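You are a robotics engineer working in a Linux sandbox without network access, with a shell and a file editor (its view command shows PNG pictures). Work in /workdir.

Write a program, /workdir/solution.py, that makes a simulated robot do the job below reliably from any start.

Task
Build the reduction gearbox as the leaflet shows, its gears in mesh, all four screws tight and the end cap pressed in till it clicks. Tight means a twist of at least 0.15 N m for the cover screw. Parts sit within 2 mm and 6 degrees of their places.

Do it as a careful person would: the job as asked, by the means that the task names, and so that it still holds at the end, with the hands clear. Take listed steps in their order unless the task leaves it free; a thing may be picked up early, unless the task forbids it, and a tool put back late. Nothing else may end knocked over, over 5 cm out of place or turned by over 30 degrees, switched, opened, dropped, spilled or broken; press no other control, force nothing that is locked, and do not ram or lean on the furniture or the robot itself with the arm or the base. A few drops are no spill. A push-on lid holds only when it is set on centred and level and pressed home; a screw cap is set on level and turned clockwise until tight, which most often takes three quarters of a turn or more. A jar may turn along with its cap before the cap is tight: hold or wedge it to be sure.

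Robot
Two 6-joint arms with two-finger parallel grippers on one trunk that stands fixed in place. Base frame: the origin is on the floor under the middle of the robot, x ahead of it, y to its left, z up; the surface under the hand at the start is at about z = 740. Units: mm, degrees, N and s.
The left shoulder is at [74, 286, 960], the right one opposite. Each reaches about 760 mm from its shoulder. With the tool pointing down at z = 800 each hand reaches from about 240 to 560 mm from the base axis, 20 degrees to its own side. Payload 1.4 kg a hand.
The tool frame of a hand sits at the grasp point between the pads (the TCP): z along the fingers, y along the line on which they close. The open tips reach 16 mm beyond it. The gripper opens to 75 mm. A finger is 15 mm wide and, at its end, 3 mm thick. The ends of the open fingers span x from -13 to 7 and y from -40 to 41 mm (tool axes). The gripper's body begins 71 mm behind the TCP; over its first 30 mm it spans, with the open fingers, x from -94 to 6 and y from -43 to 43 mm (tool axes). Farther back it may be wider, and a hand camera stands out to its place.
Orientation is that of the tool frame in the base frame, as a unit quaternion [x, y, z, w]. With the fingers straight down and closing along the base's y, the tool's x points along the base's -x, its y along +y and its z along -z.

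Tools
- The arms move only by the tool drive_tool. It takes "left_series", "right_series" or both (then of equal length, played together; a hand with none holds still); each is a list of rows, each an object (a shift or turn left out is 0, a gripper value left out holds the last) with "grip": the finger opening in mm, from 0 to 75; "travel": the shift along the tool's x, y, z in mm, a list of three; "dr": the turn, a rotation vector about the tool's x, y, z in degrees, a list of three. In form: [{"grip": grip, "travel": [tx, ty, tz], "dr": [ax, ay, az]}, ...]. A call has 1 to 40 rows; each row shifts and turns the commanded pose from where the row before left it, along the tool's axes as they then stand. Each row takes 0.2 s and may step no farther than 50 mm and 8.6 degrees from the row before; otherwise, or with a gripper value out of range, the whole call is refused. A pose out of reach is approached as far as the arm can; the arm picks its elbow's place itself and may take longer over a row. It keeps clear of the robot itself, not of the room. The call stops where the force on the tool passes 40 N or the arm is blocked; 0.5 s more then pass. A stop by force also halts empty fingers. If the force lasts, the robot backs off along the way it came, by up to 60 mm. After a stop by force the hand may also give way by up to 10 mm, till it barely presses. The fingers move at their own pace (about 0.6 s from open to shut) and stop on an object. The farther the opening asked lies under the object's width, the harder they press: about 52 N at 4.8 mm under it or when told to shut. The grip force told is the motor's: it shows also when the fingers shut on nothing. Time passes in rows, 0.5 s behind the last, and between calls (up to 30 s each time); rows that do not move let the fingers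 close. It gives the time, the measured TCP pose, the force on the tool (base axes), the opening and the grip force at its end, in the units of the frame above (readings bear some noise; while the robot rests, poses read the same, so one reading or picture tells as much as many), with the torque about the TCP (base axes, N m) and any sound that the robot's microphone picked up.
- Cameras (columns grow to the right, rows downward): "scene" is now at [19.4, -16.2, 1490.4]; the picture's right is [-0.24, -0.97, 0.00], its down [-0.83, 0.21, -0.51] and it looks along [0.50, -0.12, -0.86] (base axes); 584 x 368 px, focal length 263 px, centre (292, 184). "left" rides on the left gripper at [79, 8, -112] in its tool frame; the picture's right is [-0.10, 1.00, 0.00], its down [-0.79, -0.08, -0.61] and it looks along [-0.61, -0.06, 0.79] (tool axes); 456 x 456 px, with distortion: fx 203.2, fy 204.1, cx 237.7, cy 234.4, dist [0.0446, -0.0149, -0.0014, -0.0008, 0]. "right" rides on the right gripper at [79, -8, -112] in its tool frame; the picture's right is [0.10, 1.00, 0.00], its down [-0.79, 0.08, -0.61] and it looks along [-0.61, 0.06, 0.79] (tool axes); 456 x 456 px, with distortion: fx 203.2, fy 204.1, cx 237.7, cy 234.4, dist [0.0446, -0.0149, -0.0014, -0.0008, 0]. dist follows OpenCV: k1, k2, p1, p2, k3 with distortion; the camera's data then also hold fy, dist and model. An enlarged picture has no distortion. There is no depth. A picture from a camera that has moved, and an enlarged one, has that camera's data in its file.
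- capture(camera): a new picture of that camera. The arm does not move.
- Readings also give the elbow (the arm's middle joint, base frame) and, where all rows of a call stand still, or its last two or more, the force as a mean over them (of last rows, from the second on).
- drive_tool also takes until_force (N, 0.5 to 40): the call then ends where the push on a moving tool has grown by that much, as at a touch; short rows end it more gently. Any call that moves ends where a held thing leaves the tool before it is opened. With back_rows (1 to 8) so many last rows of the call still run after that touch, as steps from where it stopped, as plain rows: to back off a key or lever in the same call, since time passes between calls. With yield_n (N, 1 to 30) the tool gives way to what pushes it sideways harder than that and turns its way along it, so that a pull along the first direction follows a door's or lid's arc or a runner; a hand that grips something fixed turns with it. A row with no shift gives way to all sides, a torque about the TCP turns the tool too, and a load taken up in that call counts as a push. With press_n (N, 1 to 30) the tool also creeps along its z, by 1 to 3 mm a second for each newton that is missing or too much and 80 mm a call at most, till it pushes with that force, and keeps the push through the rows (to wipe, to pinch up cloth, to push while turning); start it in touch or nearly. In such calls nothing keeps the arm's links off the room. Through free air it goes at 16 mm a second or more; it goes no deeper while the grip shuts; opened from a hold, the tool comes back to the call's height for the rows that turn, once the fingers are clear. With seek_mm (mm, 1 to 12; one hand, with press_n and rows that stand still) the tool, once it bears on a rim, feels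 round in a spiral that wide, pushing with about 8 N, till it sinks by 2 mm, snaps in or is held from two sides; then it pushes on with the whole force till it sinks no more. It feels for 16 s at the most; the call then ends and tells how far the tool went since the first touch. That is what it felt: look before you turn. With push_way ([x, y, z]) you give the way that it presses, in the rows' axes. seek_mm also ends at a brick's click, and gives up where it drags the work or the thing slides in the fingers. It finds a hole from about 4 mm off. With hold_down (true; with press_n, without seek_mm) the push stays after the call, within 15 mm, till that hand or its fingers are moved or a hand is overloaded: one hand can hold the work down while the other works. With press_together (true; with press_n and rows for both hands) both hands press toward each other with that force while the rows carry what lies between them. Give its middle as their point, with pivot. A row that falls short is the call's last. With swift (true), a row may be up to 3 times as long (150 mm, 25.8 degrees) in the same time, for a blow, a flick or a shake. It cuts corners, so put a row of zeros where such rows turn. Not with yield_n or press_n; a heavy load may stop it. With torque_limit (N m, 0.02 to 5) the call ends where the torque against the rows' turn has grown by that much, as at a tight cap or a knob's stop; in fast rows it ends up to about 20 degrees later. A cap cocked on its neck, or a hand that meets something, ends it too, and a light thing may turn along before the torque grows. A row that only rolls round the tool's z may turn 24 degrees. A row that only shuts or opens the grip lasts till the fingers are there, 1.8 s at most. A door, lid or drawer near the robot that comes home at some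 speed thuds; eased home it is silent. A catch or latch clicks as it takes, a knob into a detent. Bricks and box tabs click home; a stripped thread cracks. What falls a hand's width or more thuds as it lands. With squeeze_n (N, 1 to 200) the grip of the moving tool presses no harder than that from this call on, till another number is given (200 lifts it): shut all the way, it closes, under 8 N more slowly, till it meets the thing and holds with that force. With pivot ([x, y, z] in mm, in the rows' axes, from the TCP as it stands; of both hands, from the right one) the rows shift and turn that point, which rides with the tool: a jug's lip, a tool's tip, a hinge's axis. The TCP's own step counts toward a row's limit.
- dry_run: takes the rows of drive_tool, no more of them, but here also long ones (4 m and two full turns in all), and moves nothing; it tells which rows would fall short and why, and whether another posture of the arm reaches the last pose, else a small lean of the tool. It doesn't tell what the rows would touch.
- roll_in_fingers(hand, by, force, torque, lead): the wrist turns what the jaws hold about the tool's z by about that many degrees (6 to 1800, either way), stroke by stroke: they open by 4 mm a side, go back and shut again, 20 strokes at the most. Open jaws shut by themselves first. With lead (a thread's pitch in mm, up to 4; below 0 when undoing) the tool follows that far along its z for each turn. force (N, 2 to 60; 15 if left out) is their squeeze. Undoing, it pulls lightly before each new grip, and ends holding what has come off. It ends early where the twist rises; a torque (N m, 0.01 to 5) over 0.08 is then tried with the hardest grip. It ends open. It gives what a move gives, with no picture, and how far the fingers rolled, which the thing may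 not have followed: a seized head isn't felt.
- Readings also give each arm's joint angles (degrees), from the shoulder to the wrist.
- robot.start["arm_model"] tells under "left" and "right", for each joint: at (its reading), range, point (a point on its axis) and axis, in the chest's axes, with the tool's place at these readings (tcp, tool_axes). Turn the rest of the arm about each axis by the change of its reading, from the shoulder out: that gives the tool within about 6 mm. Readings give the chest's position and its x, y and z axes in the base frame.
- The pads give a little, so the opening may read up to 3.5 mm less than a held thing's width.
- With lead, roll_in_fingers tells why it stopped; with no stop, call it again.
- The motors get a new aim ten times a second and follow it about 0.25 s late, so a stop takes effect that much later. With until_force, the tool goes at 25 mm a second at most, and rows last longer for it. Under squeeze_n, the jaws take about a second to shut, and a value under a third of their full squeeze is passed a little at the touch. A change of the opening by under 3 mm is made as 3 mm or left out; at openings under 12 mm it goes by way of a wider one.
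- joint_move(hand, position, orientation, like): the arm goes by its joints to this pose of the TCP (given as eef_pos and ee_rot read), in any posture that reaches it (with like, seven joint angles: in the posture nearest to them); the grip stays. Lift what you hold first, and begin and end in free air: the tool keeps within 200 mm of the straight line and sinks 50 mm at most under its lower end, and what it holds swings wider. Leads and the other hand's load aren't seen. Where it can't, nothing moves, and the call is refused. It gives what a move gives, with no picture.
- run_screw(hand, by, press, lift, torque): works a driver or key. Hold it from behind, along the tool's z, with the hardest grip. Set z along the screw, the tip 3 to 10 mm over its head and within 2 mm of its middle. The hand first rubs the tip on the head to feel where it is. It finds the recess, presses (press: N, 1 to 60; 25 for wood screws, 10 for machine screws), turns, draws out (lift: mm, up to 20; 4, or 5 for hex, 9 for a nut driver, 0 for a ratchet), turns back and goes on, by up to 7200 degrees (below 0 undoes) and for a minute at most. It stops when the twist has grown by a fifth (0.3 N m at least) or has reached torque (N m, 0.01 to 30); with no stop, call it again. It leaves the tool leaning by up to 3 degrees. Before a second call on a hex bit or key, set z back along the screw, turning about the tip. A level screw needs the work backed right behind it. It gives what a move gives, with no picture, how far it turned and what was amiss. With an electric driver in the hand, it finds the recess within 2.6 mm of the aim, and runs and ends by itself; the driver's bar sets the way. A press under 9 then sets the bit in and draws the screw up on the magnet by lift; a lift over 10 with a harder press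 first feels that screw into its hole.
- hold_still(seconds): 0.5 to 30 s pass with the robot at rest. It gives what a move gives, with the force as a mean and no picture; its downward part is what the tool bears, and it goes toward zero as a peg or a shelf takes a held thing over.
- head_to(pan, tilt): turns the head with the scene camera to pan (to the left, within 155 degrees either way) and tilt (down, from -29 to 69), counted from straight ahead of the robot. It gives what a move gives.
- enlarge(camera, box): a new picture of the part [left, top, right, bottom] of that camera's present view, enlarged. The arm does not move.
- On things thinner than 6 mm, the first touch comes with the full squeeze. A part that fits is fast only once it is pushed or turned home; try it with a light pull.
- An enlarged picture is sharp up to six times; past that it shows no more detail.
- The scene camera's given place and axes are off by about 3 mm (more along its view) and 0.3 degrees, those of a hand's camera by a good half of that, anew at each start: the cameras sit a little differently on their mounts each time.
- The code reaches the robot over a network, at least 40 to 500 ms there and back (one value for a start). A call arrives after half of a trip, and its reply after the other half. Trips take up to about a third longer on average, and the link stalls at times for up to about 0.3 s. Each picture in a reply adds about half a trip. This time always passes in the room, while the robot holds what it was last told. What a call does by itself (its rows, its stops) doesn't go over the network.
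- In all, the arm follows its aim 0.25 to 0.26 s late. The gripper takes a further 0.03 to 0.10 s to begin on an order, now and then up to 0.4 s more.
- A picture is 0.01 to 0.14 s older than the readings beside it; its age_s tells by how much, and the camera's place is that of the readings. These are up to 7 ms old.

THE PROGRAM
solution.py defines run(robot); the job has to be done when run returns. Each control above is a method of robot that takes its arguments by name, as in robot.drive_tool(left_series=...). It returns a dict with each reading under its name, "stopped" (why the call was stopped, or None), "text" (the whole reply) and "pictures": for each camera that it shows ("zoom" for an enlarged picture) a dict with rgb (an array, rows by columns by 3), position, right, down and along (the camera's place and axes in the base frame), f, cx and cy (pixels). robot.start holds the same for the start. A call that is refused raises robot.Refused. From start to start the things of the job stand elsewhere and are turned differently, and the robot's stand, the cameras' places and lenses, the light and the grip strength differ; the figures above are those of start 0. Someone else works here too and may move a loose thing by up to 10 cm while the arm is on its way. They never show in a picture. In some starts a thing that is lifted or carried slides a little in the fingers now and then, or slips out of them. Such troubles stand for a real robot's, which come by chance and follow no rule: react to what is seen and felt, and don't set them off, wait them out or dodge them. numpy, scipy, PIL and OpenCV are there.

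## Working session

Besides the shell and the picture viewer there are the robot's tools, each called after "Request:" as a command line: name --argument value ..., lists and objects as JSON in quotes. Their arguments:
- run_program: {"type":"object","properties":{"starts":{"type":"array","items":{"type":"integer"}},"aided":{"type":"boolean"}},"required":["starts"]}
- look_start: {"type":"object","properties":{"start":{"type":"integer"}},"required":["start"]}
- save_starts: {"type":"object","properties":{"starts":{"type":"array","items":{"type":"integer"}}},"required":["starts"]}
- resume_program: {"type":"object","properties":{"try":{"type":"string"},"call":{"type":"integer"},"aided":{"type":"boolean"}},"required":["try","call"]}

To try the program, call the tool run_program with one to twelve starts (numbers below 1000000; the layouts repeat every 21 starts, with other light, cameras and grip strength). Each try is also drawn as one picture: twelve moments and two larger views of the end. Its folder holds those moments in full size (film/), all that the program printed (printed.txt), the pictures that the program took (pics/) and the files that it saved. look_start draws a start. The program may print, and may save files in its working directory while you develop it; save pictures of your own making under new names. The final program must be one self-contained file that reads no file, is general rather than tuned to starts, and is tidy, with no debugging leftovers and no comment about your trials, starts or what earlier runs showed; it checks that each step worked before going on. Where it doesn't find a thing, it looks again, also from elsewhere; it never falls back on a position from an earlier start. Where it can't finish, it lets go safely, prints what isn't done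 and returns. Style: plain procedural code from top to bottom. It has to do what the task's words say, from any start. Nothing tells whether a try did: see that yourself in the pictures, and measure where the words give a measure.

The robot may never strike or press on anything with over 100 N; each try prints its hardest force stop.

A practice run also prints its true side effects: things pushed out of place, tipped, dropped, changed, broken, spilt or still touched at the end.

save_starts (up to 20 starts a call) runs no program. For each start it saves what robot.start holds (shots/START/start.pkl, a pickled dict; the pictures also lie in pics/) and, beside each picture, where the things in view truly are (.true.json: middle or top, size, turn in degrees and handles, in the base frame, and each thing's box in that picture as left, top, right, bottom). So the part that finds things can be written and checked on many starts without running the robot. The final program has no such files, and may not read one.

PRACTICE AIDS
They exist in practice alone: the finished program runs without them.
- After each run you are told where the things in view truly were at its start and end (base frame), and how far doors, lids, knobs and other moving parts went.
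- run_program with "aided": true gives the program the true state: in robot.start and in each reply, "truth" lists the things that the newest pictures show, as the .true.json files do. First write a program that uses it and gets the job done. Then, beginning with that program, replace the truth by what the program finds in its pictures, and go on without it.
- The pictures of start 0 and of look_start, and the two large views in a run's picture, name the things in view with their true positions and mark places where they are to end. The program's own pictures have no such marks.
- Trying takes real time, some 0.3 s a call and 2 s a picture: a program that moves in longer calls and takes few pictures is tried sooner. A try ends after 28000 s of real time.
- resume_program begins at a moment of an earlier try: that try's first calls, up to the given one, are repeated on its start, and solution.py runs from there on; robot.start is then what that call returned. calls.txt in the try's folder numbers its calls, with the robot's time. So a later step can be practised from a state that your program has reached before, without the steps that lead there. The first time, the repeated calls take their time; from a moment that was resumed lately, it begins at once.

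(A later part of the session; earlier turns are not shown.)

```bash
cd /workdir; cat src/1*; cat src/2*
```

```text
"""Builds the reduction gearbox of the leaflet.

The head camera maps the bench. The hand cameras fit outline models of the parts, first to
calibrate the arms and then to guide every grasp and every insertion. Lengths are in mm, angles
in degrees, and a pose is a 4 x 4 matrix in the base frame.
"""
from contextlib import suppress

import cv2
import numpy as np
from numpy.linalg import inv, norm
from scipy.optimize import least_squares
from scipy.spatial.transform import Rotation

X, Y, Z = np.eye(3)
BENCH = 740.0
SIDE = {"left": 1, "right": -1}
LIMITS = np.array([[-148, 173], [-88, 118], [2, 175], [-88, 88], [2, 178], [-118, 118]], float)
STIFFNESS = np.radians([250, 250, 250, 11, 11, 9.5])   # of the joints, in N m a degree

cv2.setNumThreads(1)
state = {}   # the robot, its last readings and all that has been measured in this run


class Trouble(Exception):
    """A check has failed."""


def require(condition, trouble):
    if not condition:
        raise Trouble(trouble)


# ---------------------------------------------------------------- poses

def frame(place=(0, 0, 0), axes=np.eye(3)):
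    place, axes = np.asarray(place, float), np.asarray(axes, float)
    pose = np.zeros(np.broadcast_shapes(place.shape[:-1], axes.shape[:-2]) + (4, 4))
    pose[..., :3, :3], pose[..., :3, 3], pose[..., 3, 3] = axes, place, 1
    return pose


def turn(axis, degrees):
    """The pose (or poses) that turns about a unit axis."""
    vectors = np.radians(degrees)[..., None] * axis
    axes = Rotation.from_rotvec(vectors.reshape(-1, 3)).as_matrix()
    return frame(axes=axes.reshape(vectors.shape[:-1] + (3, 3)))


def twist(six):
    return frame(six[:3], Rotation.from_rotvec(six[3:], degrees=True).as_matrix())


def untwist(pose):
    return np.r_[pose[:3, 3], Rotation.from_matrix(pose[:3, :3]).as_rotvec(degrees=True)]


def apply(pose, points):
    """Points of a frame in the frame above; for several poses, one set of points for each."""
    shift = pose[..., None, :3, 3] if pose.ndim > 2 else pose[:3, 3]
    return np.asarray(points, float) @ np.swapaxes(pose[..., :3, :3], -1, -2) + shift


def raised(pose, height):
    return frame(np.asarray(height, float)[..., None] * Z) @ pose


def backed(pose, height):
    """A tool pose raised with no shift along its closing line, so that the fingers pass beside what they hold."""
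    up = Z - pose[2, 1] * pose[:3, 1]
    return frame(height * up / up[2]) @ pose


def heading(vector):
    return np.degrees(np.arctan2(vector[..., 1], vector[..., 0]))


def lean(pose):
    return np.degrees(np.arccos(np.clip(pose[..., 2, 2], -1, 1)))


def standing(x, y, yaw=0.0):
    return frame([x, y, BENCH]) @ turn(Z, yaw)


def pointing(azimuth, tilt):
    """Tool axes with a level closing line; the fingers lean from straight down toward the azimuth."""
    return turn(Z, azimuth) @ turn(Y, 180 - np.asarray(tilt, float))


# ---------------------------------------------------------------- kinematics

def arm_base(hand):
    return np.array([60, 300 * SIDE[hand], 960.0])


def forward(hand, joints):
    s, q = SIDE[hand], np.moveaxis(np.asarray(joints, float), -1, 0)
    return (frame(arm_base(hand)) @ turn(Z, -s * q[0]) @ frame([20, 0, 0]) @ turn(Y, q[1])
            @ frame([0, 0, 264]) @ turn(Y, q[2]) @ frame([-60, 0, 245]) @ turn(Y, q[3])
            @ frame([0, 0, 73.9]) @ turn(X, s * (90 - q[4])) @ turn(Z, -s * q[5]) @ frame([44.2, 0, 166.3]))


def inverse(hand, pose):
    """Joint angles for tool poses, and how much farther the arm could stretch."""
    s, axes = SIDE[hand], pose[..., :3, :3]
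    wrist = pose[..., :3, 3] - axes @ [44.2, 0, 166.3] - arm_base(hand)
    swing = heading(wrist)
    local = turn(Z, -swing)[..., :3, :3] @ axes
    side = np.arcsin(np.clip(-local[..., 1, 2], -1, 1))
    pitch = np.arctan2(local[..., 0, 2], local[..., 2, 2]) % (2 * np.pi)
    roll = np.arctan2(local[..., 1, 0], local[..., 1, 1])
    out = np.hypot(wrist[..., 0], wrist[..., 1]) - 20 - 73.9 * np.sin(pitch)
    up = wrist[..., 2] - 73.9 * np.cos(pitch)
    span, forearm = np.hypot(out, up), np.hypot(60, 245)
    bend = np.arccos(np.clip((span ** 2 - 264 ** 2 - forearm ** 2) / (2 * 264 * forearm), -1, 1))
    shoulder = np.arctan2(out, up) - np.arctan2(forearm * np.sin(bend), 264 + forearm * np.cos(bend))
    elbow = bend + np.arctan2(60, 245)
    joints = np.degrees(np.stack([-s * np.radians(swing), shoulder, elbow, pitch - shoulder - elbow,
                                  np.pi / 2 - s * side, -s * roll], -1))
    return joints, 264 + forearm - span


def trunk_room(pose):
    """How far the hand camera and the gripper keep from the robot's trunk, which is in the way only low down."""
    ahead = apply(pose, [(85, 0, -117), (-44, 0, -80)])[..., 0] - [176, 234]
    return ahead.min(-1) + 3 * np.maximum(pose[..., 2, 3] - 930, 0)


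def room(hand, pose):
    """How far tool poses are from the trunk and the arm's limits. The joint readings are off, and so the
    reach is also judged by where the head camera puts the poses: a hand that is overstretched droops."""
    joints, reach = inverse(hand, pose)
    angles = np.array([joints, joints - state["offsets"][hand]])
    angle_room = np.minimum(angles - LIMITS[:, 0], LIMITS[:, 1] - angles).min((0, -1))
    reach = np.minimum(reach, inverse(hand, inv(state["head error"]) @ pose)[1]) + state["daring"]
    return np.min([reach, 2 * angle_room, trunk_room(pose)], 0)


def jacobian(hand, pose):
    """For each joint, the tool's shift in metres and its turn in radians for a radian of it."""
    joints = inverse(hand, pose)[0]
    here = forward(hand, joints)
    moves = np.array([untwist(inv(here) @ moved) for moved in forward(hand, joints + 0.01 * np.eye(6))])
    return np.c_[moves[:, :3] @ here[:3, :3].T * np.degrees(0.1), moves[:, 3:] @ here[:3, :3].T * 100]


def straining(hand, pose, load):
    """What to command so that the soft arm stands at a pose and exerts a force and a torque there."""
    return shifted_joints(hand, pose, jacobian(hand, pose) @ load / STIFFNESS)


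# ---------------------------------------------------------------- readings and plain moves

def call(control, **arguments):
    try:
        reply = getattr(state["robot"], control)(**arguments)
    except state["robot"].Refused as refusal:
        raise Trouble(f"the robot has refused a call ({refusal})")
    state["read"].update(reply)
    state["heard"] += str(reply.get("heard", ""))
    return reply


def read_pose(hand):
    read = state["read"]
    return frame(read[hand + "_eef_pos"], Rotation.from_quat(read[hand + "_ee_rot"]).as_matrix())


def opening(hand):
    return state["read"][hand + "_opening"]


def shifted_joints(hand, pose, offsets):
    joints = inverse(hand, pose)[0]
    return forward(hand, joints + offsets) @ inv(forward(hand, joints)) @ pose


def tool(hand):
    """Where the tool truly is."""
    return shifted_joints(hand, read_pose(hand), state["offsets"][hand])


def drive(hand, poses, grip=None, step=40.0, rest=0, start=None, **options):
    """Sets the fingers, takes the tool through the poses on straight lines, and rests for some rows. The
    rows count from where the tool is, which makes up for its lag, or else from a commanded start."""
    rows = [] if grip is None else [{"grip": float(np.clip(grip, 0, 75))}]
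    here = read_pose(hand) if start is None else shifted_joints(hand, start, -state["offsets"][hand])
    for pose in poses:
        goal = shifted_joints(hand, pose, -state["offsets"][hand])
        shift, spin = goal[:3, 3] - here[:3, 3], untwist(inv(here) @ goal)[3:]
        count = int(max(norm(shift) / step, norm(spin) / (25 if options.get("swift") else 8))) + 1
        for _ in range(count):
            row = np.r_[shift @ here[:3, :3], spin] / count
            rows.append({"travel": row[:3].tolist(), "dr": row[3:].tolist()})
            here = here @ twist(row)
    rows += [{} for _ in range(rest)]
    for first in range(0, len(rows), 40):
        reply = call("drive_tool", **{hand + "_series": rows[first:first + 40]}, **options)
        if reply["stopped"]:
            break
    return reply


def move(hand, poses, **options):
    """A drive that is meant to meet nothing hard and to lose nothing."""
    stopped = drive(hand, poses, rest=1, **options)["stopped"]
    require(not stopped, stopped)
    require(norm((poses[-1] - tool(hand))[:3, 3]) < 30, "the arm doesn't get where it should")


def set_grip(hand, width, **options):
    return drive(hand, [], grip=width, **options)


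# ---------------------------------------------------------------- shapes of the parts
# A block is (x, y, half length, half width, corner radius, bottom, top). A rim is the outline of a
# block at one height, with +1 where its inside is the brighter side, -1 the darker, 0 either.
# The two rims of a CHAMFER are easily mixed up, so in sharp views they count only where they hide what is behind.

CHAMFER = 2
COUNTS = {"bearing": 6, "output": 1, "cluster": 1, "pinion": 1, "cover": 1, "screw": 4, "cap": 1}
SHAFTS = ("output", "cluster", "pinion")
FLANGE, POCKET_FLOOR = 49.0, 6.6
POCKETS = (-45, 0, 45)
SCREW_HOLES = [(x, y) for x in (-80, 80) for y in (-35, 35)]
DOWELS = [(30, 42.5), (-30, -42.5)]


def disc(radius, bottom, top, x=0, y=0):
    return x, y, radius, radius, radius, bottom, top


def ring(radius, height, polarity=0, x=0, y=0):
    return x, y, radius, radius, radius, height, polarity


def outline(x, y, half_x, half_y, radius, height, step):
    """Points and counter-clockwise tangents round a rectangle with round corners."""
    points, normals = [], []
    for k, signs in enumerate(((1, 1), (-1, 1), (-1, -1), (1, -1))):
        corner = np.multiply(signs, [half_x - radius, half_y - radius])
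        count = max(4, int(1.57 * radius / step))
        angles = (k + (np.arange(count) + 0.5) / count) * np.pi / 2
        normals.append(np.c_[np.cos(angles), np.sin(angles)])
        points.append(corner + radius * normals[-1])
        out = np.array([np.cos((k + 1) * np.pi / 2), np.sin((k + 1) * np.pi / 2)])
        along = np.arange(step / 2, 2 * abs(corner[k % 2]), step)
        normals.append(np.tile(out, (len(along), 1)))
        points.append(corner + radius * out + np.outer(along, [-out[1], out[0]]))
    points, normals = np.vstack(points) + [x, y], np.vstack(normals)
    level = np.zeros(len(points))
    return np.c_[points, level + height], np.c_[-normals[:, 1], normals[:, 0], level]


def shape(blocks, rims, rods=(), hollows=(), step=1.0, dark=False):
    """An outline model. Rods show their two sides; of a dark thing only the silhouette counts."""
    lines = [outline(*rim[:6], step) for rim in rims]
    return {"blocks": blocks, "hollows": hollows, "rods": rods, "dark": dark,
            "points": np.vstack([points for points, _ in lines]),
            "tangents": np.vstack([tangents for _, tangents in lines]),
            "polarity": np.concatenate([[rim[6]] * len(line[0]) for rim, line in zip(rims, lines)])}


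def shaft_shape(length, gears):
    """A shaft with gears, each given as (root radius, bottom, top) from the lowest up."""
    root, _, top = gears[-1]
    blocks = [disc(4.5, 0, length), disc(5.82, 1.4, length - 1.4), disc(8.55, 8, 45.5)]
    blocks += [disc(*gear) for gear in gears] + [disc(r + 4.4, low + 1.5, high - 2) for r, low, high in gears]
    rims = [ring(4.5, length), ring(5.82, length - 1.4), ring(8.55, 45.5), ring(root, top), ring(8.55, 8), ring(4.5, 0)]
    model = shape(blocks, rims, [(5.82, 48.5, length - 2), (8.55, top + 1, 45), (8.55, 8.5, gears[0][1])])
    model["silhouette"] = shape(blocks, [ring(block[2], height) for block in blocks for height in block[5:]],
                                [block[4:] for block in blocks], dark=True)
    return model


SHAPES = {
    "housing": shape(
        [(0, 0, 94, 48, 13, 0, FLANGE)] + [disc(2.95, 0, 56.7, *at) for at in DOWELS],
        [(0, 0, 94, 48, 13.2, FLANGE, 1), (0, 0, 82, 37, 34.4, FLANGE, -1)]
        + [ring(3.3, FLANGE, -1, *at) for at in SCREW_HOLES]
        + [ring(*size, x) for x in POCKETS for size in ((15.2, 13.5, -1), (14.1, POCKET_FLOOR, 1))],
        hollows=[(0, 0, 82, 37, 34.4, 13.5, 60)] + [disc(14.12, POCKET_FLOOR, 20, x) for x in POCKETS], step=2.0),
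    "cover": shape(
        [(0, 0, 93.7, 47.8, 12.7, 0, 6.75), (0, 0, 92.7, 46.8, 12, 0, 7.9), (0, 0, 66, 21, 21, 0, 16.4),
         (0, 0, 64.6, 19.6, 19.6, 0, 18)],
        [(0, 0, *size, CHAMFER) for size in ((93.75, 47.8, 12.7, 0.35), (93.75, 47.8, 12.7, 6.75),
                                             (92.7, 46.8, 12, 7.9), (66, 21, 21, 16.4), (64.6, 19.6, 19.6, 18))]
        + [ring(4.11, 7.9, -1, *at) for at in SCREW_HOLES] + [ring(2.97, 7.9, 0, *at) for at in DOWELS]
        + [ring(*size, CHAMFER, x) for x in POCKETS for size in ((14.12, 16.8), (15.2, 18))],
        hollows=[disc(14.12, 6, 30, x) for x in POCKETS] + [disc(15.2, 16.8, 30, x) for x in POCKETS]
        + [disc(9.2, -5, 30, x) for x in POCKETS] + [disc(4.1, -5, 30, *at) for at in SCREW_HOLES], step=1.5),
    "bearing": shape([disc(14, 1, 6.9), disc(13, 0, 8)], [ring(8.42, 8), ring(11.74, 8)], step=0.7),
    "cap": shape([disc(14, 0, 4), disc(17, 3.9, 10.8), disc(15.8, 4, 12)],
                 [ring(17, 10.8), ring(17, 3.9), ring(15.8, 12)], [(17, 4, 10.8)], dark=True),
    "screw": shape([disc(3.0, 0, 16), disc(3.8, 0.9, 16), disc(6.5, 16, 23.5), disc(6.0, 16, 24)],
                   [ring(3.0, 0), ring(3.8, 0.9), ring(6.5, 16), ring(6.5, 23.5), ring(6.0, 24)],
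                   [(3.8, 1, 16), (6.5, 16, 23.5)], step=0.7, dark=True),
    "output": shaft_shape(80, [(26.5, 8.5, 21.1)]),
    "cluster": shaft_shape(55.5, [(13.05, 8.5, 21.1), (26.5, 24, 36.7)]),
    "pinion": shaft_shape(80, [(13.05, 24, 37)]),
}

# One finger's outline as the hand camera sees it, with y counted from the finger's inner face.
FINGER_EDGE = np.array([[6.28, 14.79, -30.04], [5.89, 7.59, -12.08], [5.66, 2.7, 16.15],
                        [4.99, 0.1, 15.39], [-6.12, -0.11, 14.41], [-28.46, 0.47, -11.46]])
# Its cross sections: z, x of the back, x of the front, thickness.
FINGER_CUTS = np.array([[-58, -94, 7, 25], [-43, -70, 7, 20], [-30, -49, 7, 15], [-12, -30, 6.5, 7.6],
                        [1, -19, 6.5, 5.4], [16, -6, 6, 2.7]])


def block_distance(points, block):
    x, y, half_x, half_y, radius, bottom, top = block
    u, v = abs(points[..., 0] - x) - half_x + radius, abs(points[..., 1] - y) - half_y + radius
    flat = np.hypot(np.maximum(u, 0), np.maximum(v, 0)) + np.minimum(np.maximum(u, v), 0) - radius
    return np.maximum(flat, np.maximum(bottom - points[..., 2], points[..., 2] - top))


def distance(model, points):
    """Signed distance of points, given in the model's own frame, from its body."""
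    if "parts" in model:
        return np.min([distance(part, apply(inv(seat), points)) for part, seat in model["parts"]], 0)
    gap = np.min([block_distance(points, block) for block in model["blocks"]], 0)
    for hollow in model["hollows"]:
        gap = np.maximum(gap, -block_distance(points, hollow))
    return gap


def gearbox_shape():
    """The outline model of the gearbox as far as it is built, in the housing's frame."""
    parts = [("housing", np.eye(4))] + state["built"]
    shown = ("cover" if "cover" in dict(parts) else "housing", "bearing")
    edged = [(SHAPES[kind], seat) for kind, seat in parts if kind in shown]
    return {"parts": [(SHAPES[kind], seat) for kind, seat in parts], "dark": False,
            "points": np.vstack([apply(seat, model["points"]) for model, seat in edged]),
            "tangents": np.vstack([model["tangents"] @ seat[:3, :3].T for model, seat in edged]),
            "polarity": np.concatenate([model["polarity"] for model, _ in edged])}


def block_points(block, step):
    return np.vstack([outline(*block[:5], height, step)[0] for height in block[5:]])


def finger_points(width, side):
    """Points on the two faces of one finger, in the tool frame."""
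    z = np.r_[-58:-10:8, -10:15:4, 16]
    back, front, thick = (np.interp(z, FINGER_CUTS[:, 0], FINGER_CUTS[:, k]) for k in (1, 2, 3))
    return np.vstack([np.c_[back + share * (front - back), side * (width / 2 + y), z]
                      for share in np.linspace(0, 1, 7) for y in (0 * z, thick)])


def both_fingers(width):
    return np.vstack([finger_points(width, 1), finger_points(width, -1)])


def body_blocks(hand):
    """The gripper's body, the wrist and the hand camera, in the tool frame."""
    return [(-44, 0, 51, 44, 5, -100, -58), (-44, 0, 36, 29, 5, -100, -58), (-44, 0, 21, 14, 5, -100, -58),
            disc(32, -170, -100, -44), (85, 8 * SIDE[hand], 15, 15, 2, -132, -102), (35, 0, 45, 8, 2, -126, -112)]


def body_points(hand):
    return np.vstack([block_points(block, 14) for block in body_blocks(hand)])
```

```bash
cd /workdir; cat src/3*; cat src/4*
```

```text
# ---------------------------------------------------------------- fitting outlines to pictures

REACHES = (8, 5, 3, 2.5, 2.5)   # how many pixels from a model's edge a fit looks, round by round


def pixels(view, points):
    """Where points of the base frame lie in a view."""
    local = apply(inv(view["pose"]), points)
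    return local[..., :2] / np.maximum(local[..., 2:], 1) * view["f"] + view["centre"]


def on_level(view, pixel, height):
    """The points at a height that lie behind pixels."""
    flat = (np.asarray(pixel, float) - view["centre"]) / view["f"]
    rays = np.concatenate([flat, np.ones_like(flat[..., :1])], -1) @ view["pose"][:3, :3].T
    eye = view["pose"][:3, 3]
    return eye + rays * (height - eye[2]) / np.minimum(rays[..., 2:], -1e-3)


def sample(image, at):
    if not at.size:
        return np.zeros(at.shape[:-1] + image.shape[2:])
    flat = at.reshape(len(at), -1, 2).astype("f4")
    values = cv2.remap(image, flat[..., 0], flat[..., 1], cv2.INTER_LINEAR, borderMode=cv2.BORDER_REPLICATE)
    return values.reshape(at.shape[:-1] + image.shape[2:])


def as_view(picture):
    axes = np.column_stack([picture["right"], picture["down"], picture["along"]])
    rgb = cv2.GaussianBlur(np.asarray(picture["rgb"], "f4"), (0, 0), 0.7)
    return {"rgb": rgb, "f": picture["f"], "centre": np.array([picture["cx"], picture["cy"]]) - 0.5,
            "pose": frame(picture["position"], Rotation.from_matrix(axes).as_matrix()),
            "free": np.ones(rgb.shape[:2], "f4")}


def hide(view, points):
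    """Marks what lies behind the hull of these points as hidden in a view."""
    hull = cv2.convexHull(np.clip(pixels(view, points), -9000, 9000).astype("i4"))
    cv2.fillConvexPoly(view["free"], hull, 0)
    cv2.polylines(view["free"], [hull], True, 0, 7)
    view.pop("slopes", None)


def hide_thing(view, kind, pose):
    for block in SHAPES[kind]["blocks"]:
        hide(view, apply(pose, block_points(block, 4)))


def enlarged(camera, whole, middle, share):
    """A picture of a share of a camera's whole view, round a pixel of it."""
    size = np.array(whole["rgb"].shape[1::-1], float)
    half = size / 2 * np.clip(share, 1 / 6, 1)
    middle = np.clip(middle, half, size - half)
    box = np.r_[middle - half, middle + half].tolist()
    return as_view(call("enlarge", camera=camera, box=box)["pictures"]["zoom"])


def zoom(camera, whole, points):
    at = pixels(whole, points)
    return enlarged(camera, whole, (at.min(0) + at.max(0)) / 2, (np.ptp(at, axis=0) / whole["rgb"].shape[1::-1]).max())


def camera_view(camera, points):
    """What a camera sees round the points, with the camera where it truly is and the hands marked as hidden."""
    lens = state["lens"][camera]
    pose = tool(camera) @ state["mount"][camera] if camera in SIDE else state["head error"] @ lens["pose"]
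    view = dict(zoom(camera, dict(lens, pose=pose), points), pose=pose)
    for hand in [camera] if camera in SIDE else SIDE:
        for side in (1, -1):
            finger = finger_points(opening(hand), side)
            for part in (finger[:, 2] >= -11, finger[:, 2] <= -9):
                hide(view, apply(tool(hand), finger[part]))
        for block in [(-44, 0, 51, 60, 5, -75, -56)] if camera == hand else body_blocks(hand):
            hide(view, apply(tool(hand), block_points(block, 20)))
        if camera != hand:
            elbow, wrist = state["read"][hand + "_elbow"], apply(tool(hand), [-44.2, 0, -200])
            hide(view, np.vstack([joint + block_points(disc(48, -40, 40), 20) for joint in (elbow, wrist)]))
    return view


def surround(model, pose, margin):
    """Points that enclose a thing with a margin."""
    points = apply(pose, model["points"][::3])
    return np.vstack([points + margin * way for way in (X, -X, Y, -Y)])


def visible_edges(view, model, pose, exact=False):
    """The model's edge points that the camera can see, their pixels, normals there and polarities.
    A view may bring a map of the heights of other things that stand in its way."""
    eye = apply(inv(pose), view["pose"][:3, 3])
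    points, tangents, polarity = [model["points"]], [model["tangents"]], [model["polarity"]]
    for radius, bottom, top in model.get("rods", ()):
        z = np.arange(bottom + 0.5, top, 1.0)
        for side in (1, -1):
            angle = np.arctan2(eye[1], eye[0]) + side * np.arccos(min(radius / norm(eye[:2]), 1))
            points.append(np.c_[0 * z + radius * np.cos(angle), 0 * z + radius * np.sin(angle), z])
            tangents.append(np.tile(side * Z, (len(z), 1)))
            polarity.append(0 * z)
    points, tangents, polarity = np.vstack(points), np.vstack(tangents), np.concatenate(polarity)
    at = pixels(view, apply(pose, points))
    along = pixels(view, apply(pose, points + 0.1 * tangents)) - at
    normals = along[:, ::-1] * [-1, 1] / (norm(along, axis=1)[:, None] + 1e-12)
    keep, steps = np.ones(len(points), bool), np.r_[0.8, 1.6, 2.6, 4:30:2, 30:90:4]
    rays = (eye - points) / norm(eye - points, axis=1)[:, None]
    if "heights" in view:
        sights = apply(pose, points[:, None] + steps[:, None] * rays[:, None])
        keep &= (sights[..., 2] > look_up(view["heights"], sights) - 2.5).all(1)
    if "dark" in model:
        steps = np.r_[steps, -steps] if model["dark"] else steps
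        keep &= distance(model, points[:, None] + steps[:, None] * rays[:, None]).min(1) > -0.05
        chamfer = keep & (polarity == CHAMFER) & (exact and view["f"] > norm(eye))
        keep[chamfer] = distance(model, points[chamfer, None] - steps[:4, None] * rays[chamfer, None]).min(1) > -0.05
        polarity = np.where(polarity == CHAMFER, 0, polarity)
        if model["dark"]:
            aside = 0.6 * np.c_[normals, 0 * polarity] @ (inv(pose) @ view["pose"])[:3, :3].T
            depth = distance(model, (points + aside)[:, None] + steps[:, None] * rays[:, None]).min(1)
            polarity = np.where(depth > 0, -1, 1)
    keep = np.flatnonzero(keep)
    if np.ptp(points[:, 0]) > 100:   # the far edges of a large thing crowd together and would outvote the near ones
        keep = keep[np.sort(np.unique(np.round(at[keep] / 3) @ [1, 1j], return_index=True)[1])]
    return points[keep], at[keep], normals[keep], polarity[keep]


def in_sight(view, at):
    inside = ((at > 3) & (at < np.array(view["rgb"].shape[1::-1]) - 4)).all(1)
    return inside & (sample(view["free"], at[:, None])[:, 0] > 0.5)


def nearest_edges(view, at, normals, polarity, reach):
    """Along each normal: the offset of the likeliest edge in the picture, and a weight for it."""
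    offsets = np.arange(-reach - 1.5, reach + 1.6, 0.5)
    line = at[:, None] + offsets[:, None] * normals[:, None]
    profile = sum(sample(view["rgb"], line + k * normals[:, None, ::-1] * [-1, 1]) for k in (-1, 0, 1)) / 3
    slope, offsets = profile[:, 2:] - profile[:, :-2], offsets[1:-1]
    strength = norm(slope, axis=2) * (slope.sum(2) * polarity[:, None] <= 0)
    peaks = (strength[:, 1:-1] >= strength[:, :-2]) & (strength[:, 1:-1] > strength[:, 2:])
    score = peaks * np.sqrt(strength[:, 1:-1]) * np.exp(-(offsets[1:-1] / reach) ** 2)
    rows, top = np.arange(len(at)), score.argmax(1) + 1
    before, peak, after = (strength[rows, top + k] for k in (-1, 0, 1))
    contrast = peak / (profile[rows, top + 1].mean(1) + 30) * (score.max(1) > 0)
    between = 0.25 * (before - after) / np.minimum(before - 2 * peak + after, -1e-6)
    return offsets[top] + np.clip(between, -0.5, 0.5), np.clip((contrast - 0.035) / 0.12, 0, 1)


def fit(view, model, pose, spread, reaches=REACHES):
    """Refines a pose so that the model's edges meet the picture's, within a spread of six numbers
    along and about the model's axes. Gives the pose and the share of edge points that match."""
    start, stiffness = pose, np.diag(1 / np.square(spread))
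    for reach in reaches:
        points, at, normals, polarity = visible_edges(view, model, pose, exact=reach < 4)
        seen = in_sight(view, at)
        if seen.sum() < np.clip(0.25 * len(seen), 12, 40):
            return start, 0.0
        points, at, normals, polarity = points[seen], at[seen], normals[seen], polarity[seen]
        offsets, trust = nearest_edges(view, at, normals, polarity, reach)
        goals = at + offsets[:, None] * normals
        for _ in range(4):
            relative = inv(view["pose"]) @ pose
            local = apply(relative, points)
            errors = ((goals - pixels(view, apply(pose, points))) * normals).sum(1)
            slope = np.c_[normals, -(normals * local[:, :2]).sum(1) / local[:, 2]] * view["f"] / local[:, 2:]
            slope = slope @ relative[:3, :3]
            slope = np.c_[slope, np.radians(np.cross(points, slope))]
            weighted = slope.T * trust / (1 + (4 * errors / reach) ** 2) ** 2
            pull = weighted @ errors + stiffness @ untwist(inv(pose) @ start)
            pose = pose @ twist(np.linalg.solve(weighted @ slope + stiffness, pull))
    return pose, float(np.mean((abs(errors) < 1.2) & (trust > 0.1)))


def slope_maps(view):
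    """At half size, how plainly the picture has an edge of each of 16 directions, with either polarity or its own."""
    if "slopes" not in view:
        small = cv2.GaussianBlur(cv2.pyrDown(np.log(view["rgb"] + 30)), (0, 0), 0.8)
        shown = cv2.erode(cv2.resize(view["free"], small.shape[1::-1]), np.ones((3, 3)))
        dx, dy = (np.moveaxis(cv2.Sobel(small, -1, k, 1 - k), 2, 0) * shown / 8 for k in (1, 0))
        maps = []
        for angle in np.arange(8, dtype="f4") * np.pi / 8:
            across, along = dx * np.cos(angle) + dy * np.sin(angle), dx * np.sin(angle) - dy * np.cos(angle)
            maps.append(np.clip([abs(across).sum(0), -across.sum(0), across.sum(0)] - 0.7 * abs(along).sum(0), 0, 0.2))
        view["slopes"] = [(either, own) for either, own, _ in maps] + [(either, own) for either, _, own in maps]
    return view["slopes"]


def displacement(view, point, shifts):
    """How far a point moves with shifts of its pixel: level where the camera looks steeply, else across the view."""
    depth = apply(inv(view["pose"]), point)[2]
    if view["pose"][2, 3] - point[2] > depth / 2:
        return on_level(view, pixels(view, point) + shifts, point[2]) - point
    return shifts @ view["pose"][:3, :2].T * depth / view["f"]


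def search(view, model, poses, span):
    """Slides each pose by up to span mm across and down the picture. Gives the best places, best first."""
    slopes, found = slope_maps(view), []
    for pose in poses:
        points, at, normals, polarity = visible_edges(view, model, pose)
        chosen = np.arange(0, len(at), len(at) // 150 + 1)
        points, middle = apply(pose, points), apply(pose, model["points"].mean(0))
        strides = displacement(view, middle, 2 * np.eye(2))
        far = (span / norm(strides, axis=1)).astype(int) + 1
        flows = np.stack([pixels(view, points + stride) - at for stride in strides], -1) / 2
        bins = np.round(heading(normals * np.where(polarity < 0, -1, 1)[:, None]) / 22.5).astype(int) % 16
        votes = np.zeros(2 * far[::-1] + 1, "f4")
        for k in chosen:
            votes += cv2.warpAffine(slopes[bins[k]][int(polarity[k] != 0)], np.c_[flows[k], at[k] / 2 - flows[k] @ far],
                                    votes.shape[::-1], flags=cv2.INTER_NEAREST | cv2.WARP_INVERSE_MAP)
        shift = np.array(np.unravel_index(votes.argmax(), votes.shape))[::-1] - far
        found.append((votes.max() / max(len(chosen), 1), frame(displacement(view, middle, 2 * shift)) @ pose))
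    return [pose for _, pose in sorted(found, key=lambda item: -item[0])]


def best(fits):
    return max(fits, key=lambda result: result[1])


def match(view, model, poses, span, spread, reaches=REACHES):
    """The best fit of a model near any of these poses, and its quality."""
    return best(fit(view, model, pose, spread, reaches) for pose in search(view, model, poses, span)[:3])


def recoloured(view, rgb):
    """A view with another picture, which may be grey."""
    return dict(view, rgb=np.maximum(rgb.reshape(*view["free"].shape, -1), np.zeros(3)).astype("f4"))


def recognise(view, model, poses, span, spread):
    """Like match, by what tells a thing best: a bearing by the red of its seal, other things by their colours made
    stronger, a screw with the blue racks made bright, and a shiny shaft that isn't upright first by its silhouette."""
    rgb, large = view["rgb"], np.ptp(model["points"][:, 0]) > 100
    strong = 3 * rgb - 2 * rgb.mean(2, keepdims=True)
    if model is SHAPES["screw"]:
        strong += 5 * np.maximum(rgb[..., 2:] - 1.1 * rgb[..., 1:2], 0)
    vivid = recoloured(view, rgb @ [2, -1, -1] if model is SHAPES["bearing"] else strong)
    fits = [match(vivid, model, poses, span, spread, (14, 10) + REACHES if large else REACHES)]
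    if not large:
        fits.append(fit(vivid, model, poses[0], spread))
    if "silhouette" in model and lean(poses[0]) > 12:
        logs = np.log(rgb + 6)
        red, green, blue = np.moveaxis(logs - np.median(logs, axis=(0, 1)), -1, 0)
        matness = recoloured(view, np.maximum(200 - 900 * np.hypot(red - green, blue - green), 20))
        for pose in search(matness, model["silhouette"], poses, span)[:5]:
            pose = fit(matness, model["silhouette"], pose, spread, (20, 14, 8, 5, 4))[0]
            fits.append(fit(vivid, model, pose, np.minimum(spread, 3), REACHES[1:]))
    return best(fits)


# ---------------------------------------------------------------- the map of the bench
# The map is a view from the head straight down, with one pixel to a millimetre of the bench.

MAP_CORNER, MAP_SIZE = np.array([920, 700]), (740, 1400)
TILES = [(385, 370), (385, 0), (385, -390), (670, 390), (670, 0), (670, -410)]
RACK_TOP, RACK_SCREW_FOOT = BENCH + 13, BENCH + 4
RESTING_LEANS = {"bearing": (), "cap": (180,), "screw": (78, 180), "pinion": (90, 63, 105),
                 "output": (21, 90, 113), "cluster": (37, 46, 90, 143)}


def cell(points):
    """Column and row in the map under points."""
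    return (MAP_CORNER - np.asarray(points)[..., :2])[..., ::-1]


def look_up(grid, points):
    at = np.round(cell(points)).astype(int)
    return grid[np.clip(at[..., 1], 0, MAP_SIZE[0] - 1), np.clip(at[..., 0], 0, MAP_SIZE[1] - 1)]


def paint(grid, points, value, lower=False):
    """Raises (or lowers) the map to a value within the hull of the points."""
    hull = cv2.convexHull(np.clip(np.round(cell(points)), 0, np.array(MAP_SIZE[::-1]) - 1).astype("i4"))
    left, top, width, height = cv2.boundingRect(hull)
    inside = cv2.fillConvexPoly(np.zeros((height, width), "u1"), hull - np.int32([left, top]), 1) > 0
    part = grid[top:top + height, left:left + width]
    part[inside] = (np.minimum if lower else np.maximum)(part[inside], value)


def round_kernel(radius):
    return cv2.getStructuringElement(cv2.MORPH_ELLIPSE, (2 * radius + 1, 2 * radius + 1))


def blobs(mask, least, join=0):
    """The pixels of each connected patch of at least so many, largest first."""
    _, labels, stats, _ = cv2.connectedComponentsWithStats(cv2.dilate(mask.astype("u1"), round_kernel(join)))
    patches = [np.argwhere((labels == k) & mask)[:, ::-1] for k in np.flatnonzero(stats[:, 4] >= least) if k]
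    return sorted((patch for patch in patches if len(patch) >= least), key=len, reverse=True)


def stitch(tiles):
    eye = tiles[0]["pose"][:3, 3]
    view = {"f": eye[2] - BENCH, "centre": cell(eye), "pose": frame(eye, np.column_stack([-Y, -X, -Z])),
            "rgb": np.zeros(MAP_SIZE + (3,), "f4")}
    ground = on_level(view, np.indices(MAP_SIZE).transpose(1, 2, 0)[..., ::-1], BENCH)
    border = np.zeros(MAP_SIZE)
    for tile in tiles:
        at = pixels(tile, ground)
        inner = np.minimum(at, np.array(tile["rgb"].shape[1::-1]) - 1 - at).min(-1) * sample(tile["free"], at)
        view["rgb"][inner > border] = sample(tile["rgb"], at)[inner > border]
        border = np.maximum(border, inner)
    view["free"] = (border > 0).astype("f4")
    return view


def colours(view):
    """Masks of the colours that matter, judged against the mat's own colour."""
    logs, middle = np.log(view["rgb"] + 6), np.s_[220:560:4, 300:1100:4]
    usual = np.median(logs[middle][view["free"][middle] > 0], axis=0)
    red, green, blue = np.moveaxis(logs - usual, -1, 0)
    light, warm, cool = (red + green + blue) / 3, red - green, blue - green
    mat, fixture = (abs(warm - 0.02) < 0.12) & (abs(cool) < 0.09) & (light > -1.1), cool > 0.4
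    return {"mat": mat, "blue": fixture, "thing": ~mat & ~fixture, "black": ~fixture & (green < -0.85),
            "dark": ~mat & (cool < 0.55) & (green < -0.3),
            "red": (warm > 0.6) & (cool > -0.33 * warm), "brass": (warm > 0.2) & (cool < -0.33 * warm)}


def resting(kind, middle, leaning, azimuth, level=BENCH):
    """The pose of a thing that rests on a level with its middle over a point."""
    model = SHAPES[kind]
    centred = turn(Z, azimuth) @ turn(Y, leaning) @ frame([0, 0, -max(b[6] for b in model["blocks"]) / 2])
    lowest = min(apply(centred, block_points(block, 1))[:, 2].min() for block in model["blocks"])
    return frame([middle[0], middle[1], level - lowest]) @ centred


def resting_poses(kind, middle, level=BENCH):
    return [resting(kind, middle, leaning, azimuth, level) for leaning in RESTING_LEANS[kind]
            for azimuth in np.arange(0.0, 360, 360 if leaning == 180 else 20)]


def middle_of(kind, pose):
    return apply(pose, [0, 0, max(block[6] for block in SHAPES[kind]["blocks"]) / 2])


def rest_spread(kind, pose, height=1.0):
    """How freely a fit may move a resting thing, along and about its own axes."""
    if kind in ("housing", "cover"):
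        return 8, 8, height, 0.3 * height, 0.3 * height, 6
    if lean(pose) < 45 or lean(pose) > 170:
        tip = 4 if kind in SHAFTS or 2 < lean(pose) < 45 else 0.5
        return 6, 6, height, tip, tip, 0.01
    return height + 0.5, 6, 6, 10, 2 if kind == "screw" else 6, 0.01


def match_resting(view, kind, pose, span):
    return match(view, SHAPES[kind], [pose], span, rest_spread(kind, pose))


def silhouette(view, blocks, pose):
    inside = np.zeros(view["free"].shape, "u1")
    for block in blocks:
        at = np.round(pixels(view, apply(pose, block_points(block, 2))))
        cv2.fillConvexPoly(inside, cv2.convexHull(at.astype("i4")), 1)
    return inside > 0


def hide_clutter(view, masks):
    """Hides the leaflet and all else that reaches the map's far border. Gives the mat and the clutter's heights."""
    bare = np.zeros(MAP_SIZE, "u1")
    patch = blobs(cv2.morphologyEx(masks["mat"].astype("u1"), cv2.MORPH_OPEN, round_kernel(3)) > 0, 1)[0]
    bare[tuple(patch.T[::-1])] = 1
    mat = cv2.fillConvexPoly(np.zeros(MAP_SIZE, "u1"), cv2.convexHull(patch.astype("i4")), 1)
    solid = cv2.morphologyEx(((1 - bare) * view["free"]).astype("u1"), cv2.MORPH_OPEN, np.ones((41, 41)))
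    labels = cv2.connectedComponents(solid)[1]
    clutter = cv2.dilate((np.isin(labels, labels[:40]) * solid).astype("u1") * mat, round_kernel(6))
    view["free"] *= (1 - clutter) * mat
    return (mat > 0) & (clutter == 0), BENCH + np.minimum(4 * cv2.distanceTransform(clutter, cv2.DIST_L2, 3), 300)


def add_fixtures(view, masks, heights):
    """Enters the key, its stand and the racks in the heights, and hides their fittings. Gives the racks' tops."""
    for patch in blobs(masks["red"] & state["mat"], 700):
        bar = on_level(view, patch, BENCH + 100)
        paint(heights, bar, BENCH + 114)
        hide(view, bar)
    racks = np.zeros(MAP_SIZE, "u1")
    for patch in blobs(masks["blue"] & (view["free"] > 0), 900, join=6):
        top = RACK_TOP if np.ptp(patch[:, 0]) > 110 else BENCH + 40
        low, high = np.zeros(MAP_SIZE, "u1"), np.zeros(MAP_SIZE, "u1")
        paint(low, on_level(view, patch, BENCH), 1)
        paint(high, on_level(view, patch, top - 3), 1)
        heights[(low & high) > 0] = np.maximum(heights[(low & high) > 0], top)
        if top == RACK_TOP:
            racks |= low
        else:
            hide(view, on_level(view, patch, BENCH))
    return racks > 0


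def find_slab(view, model, middle=(560, -60), span=(480, 300)):
    """Where the gearbox or the loose cover stands within a span of a point on the bench, or None."""
    poses = [standing(*middle, yaw) for yaw in np.arange(0, 180, 4.0)]
    pose, quality = match(view, model, poses, span, (8, 8, 3, 1, 1, 6))
    return standing(*pose[:2, 3], heading(pose[:3, 0])) if quality > 0.35 else None


def find_bearings(view, masks):
    radius = np.hypot(*np.indices((35, 35)) - 17)
    seal = ((radius > 8.5) & (radius < 12.3)).astype("f4")
    pattern = (seal - 1.5 * (radius < 6.5) - 0.5 * (radius > 14.5)) / seal.sum()
    votes = cv2.filter2D(masks["red"] * view["free"], -1, pattern.astype("f4"))
    found = []
    while votes.max() > 0.2:
        row, column = np.unravel_index(votes.argmax(), votes.shape)
        found.append(standing(*on_level(view, [column, row], BENCH + 8)[:2]))
        cv2.circle(votes, (int(column), int(row)), 22, 0, -1)
    return found


def find_round(view, masks, kind, patch, racks):
    """The best pose of a round part at a patch of the map, upright or as it may lie, and a score for it."""
    mine, shown, blocks = np.zeros(MAP_SIZE, bool), view["free"] > 0, SHAPES[kind]["blocks"]
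    mine[tuple(patch.T[::-1])] = True
    middle = on_level(view, patch.mean(0), BENCH + {"cap": 9, "screw": 7}.get(kind, 24))
    span = 22 if kind in SHAFTS else 8

    def scored(pose, quality):
        core = silhouette(view, [max(blocks, key=lambda block: block[2])], pose)
        filled = 1 - (core & masks["mat"]).sum() / max(core.sum(), 1)
        if kind == "screw":
            filled *= min(1, (core & masks["black"]).sum() / max(core.sum(), 1) / (0.2 if lean(pose) < 45 else 0.6))
        return pose, quality * filled * ((silhouette(view, blocks, pose) & mine).sum() / len(patch)) ** 0.5

    def centred(pose):
        moments = cv2.moments((silhouette(view, blocks, pose) & shown).astype("u1"))
        centre = np.array([moments["m10"], moments["m01"]]) / max(moments["m00"], 1)
        return frame(middle - on_level(view, centre, middle[2])) @ pose

    def likeness(pose):
        inside = silhouette(view, blocks, pose) & shown
        return (inside & mine).sum() / (inside | mine).sum()

    fits = [(None, 0.0)]
    if kind != "screw":
        fits.append(scored(*match_resting(view, kind, standing(*middle[:2]), span)))
    elif racks[mine].mean() > 0.6:
        foot = frame([*on_level(view, patch.mean(0), RACK_SCREW_FOOT + 19)[:2], RACK_SCREW_FOOT])
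        return scored(*match_resting(dict(view, heights=np.full(MAP_SIZE, RACK_TOP + 2)), kind, foot, span))
    if fits[-1][1] < 0.62 and kind in SHAFTS:
        poses = sorted(map(centred, resting_poses(kind, middle) + [standing(*middle[:2])]), key=likeness)[-8:]
        tried = [match_resting(view, kind, pose, 4) for pose in poses]
        fits.append(scored(*max(tried, key=lambda result: result[1] * likeness(result[0]) ** 2)))
    elif fits[-1][1] < 0.62:
        for pose in search(view, SHAPES[kind], resting_poses(kind, middle), span)[:6]:
            pose, score = scored(*fit(view, SHAPES[kind], pose, rest_spread(kind, pose)))
            fits.append((pose, score - 0.1 * (lean(pose) > 170)))
    return best(fits)


def find_loose(view, masks, wanted, racks):
    """The round parts that the map shows; wanted tells how many of each kind there should be."""
    found = []

    def add(kind, pose):
        found.append({"kind": kind, "pose": pose})
        hide_thing(view, kind, pose)

    def likely(kind, pose):
        return not any(kind == other and norm((pose - empty)[:2, 3]) < 15 and abs(lean(pose) - lean(empty)) < 12
                       for other, empty in state["ruled out"])

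    for pose in [pose for pose in find_bearings(view, masks) if likely("bearing", pose)][:wanted["bearing"]]:
        add("bearing", pose)
    for kind, colour, least, most in (("cluster", "brass", 500, 9000), ("output", "thing", 1600, 9000),
                                      ("cluster", "thing", 1600, 9000), ("cap", "dark", 500, 1900),
                                      ("pinion", "thing", 300, 3000), ("screw", "dark", 60, 700)):
        missing = wanted[kind] - [thing["kind"] for thing in found].count(kind)
        mask = cv2.morphologyEx((masks[colour] * view["free"]).astype("u1"), cv2.MORPH_OPEN, round_kernel(3)) > 0
        patches = [patch for patch in blobs(mask, least, join=3 * (colour == "thing"))
                   if len(patch) < most and max(norm(patch.mean(0) - cell(arm_base(hand))) < 790 for hand in SIDE)]
        fits = [find_round(view, masks, kind, patch, racks) for patch in patches[:10 * bool(missing)]]
        fits = [(pose, score) for pose, score in fits if score > 0.35 and likely(kind, pose)]
        taken = []
        for pose, _ in sorted(fits, key=lambda result: -result[1]):
            if len(taken) < missing and all(norm(middle_of(kind, pose) - other) > 10 for other in taken):
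                taken.append(middle_of(kind, pose))
                add(kind, pose)
    return found
```

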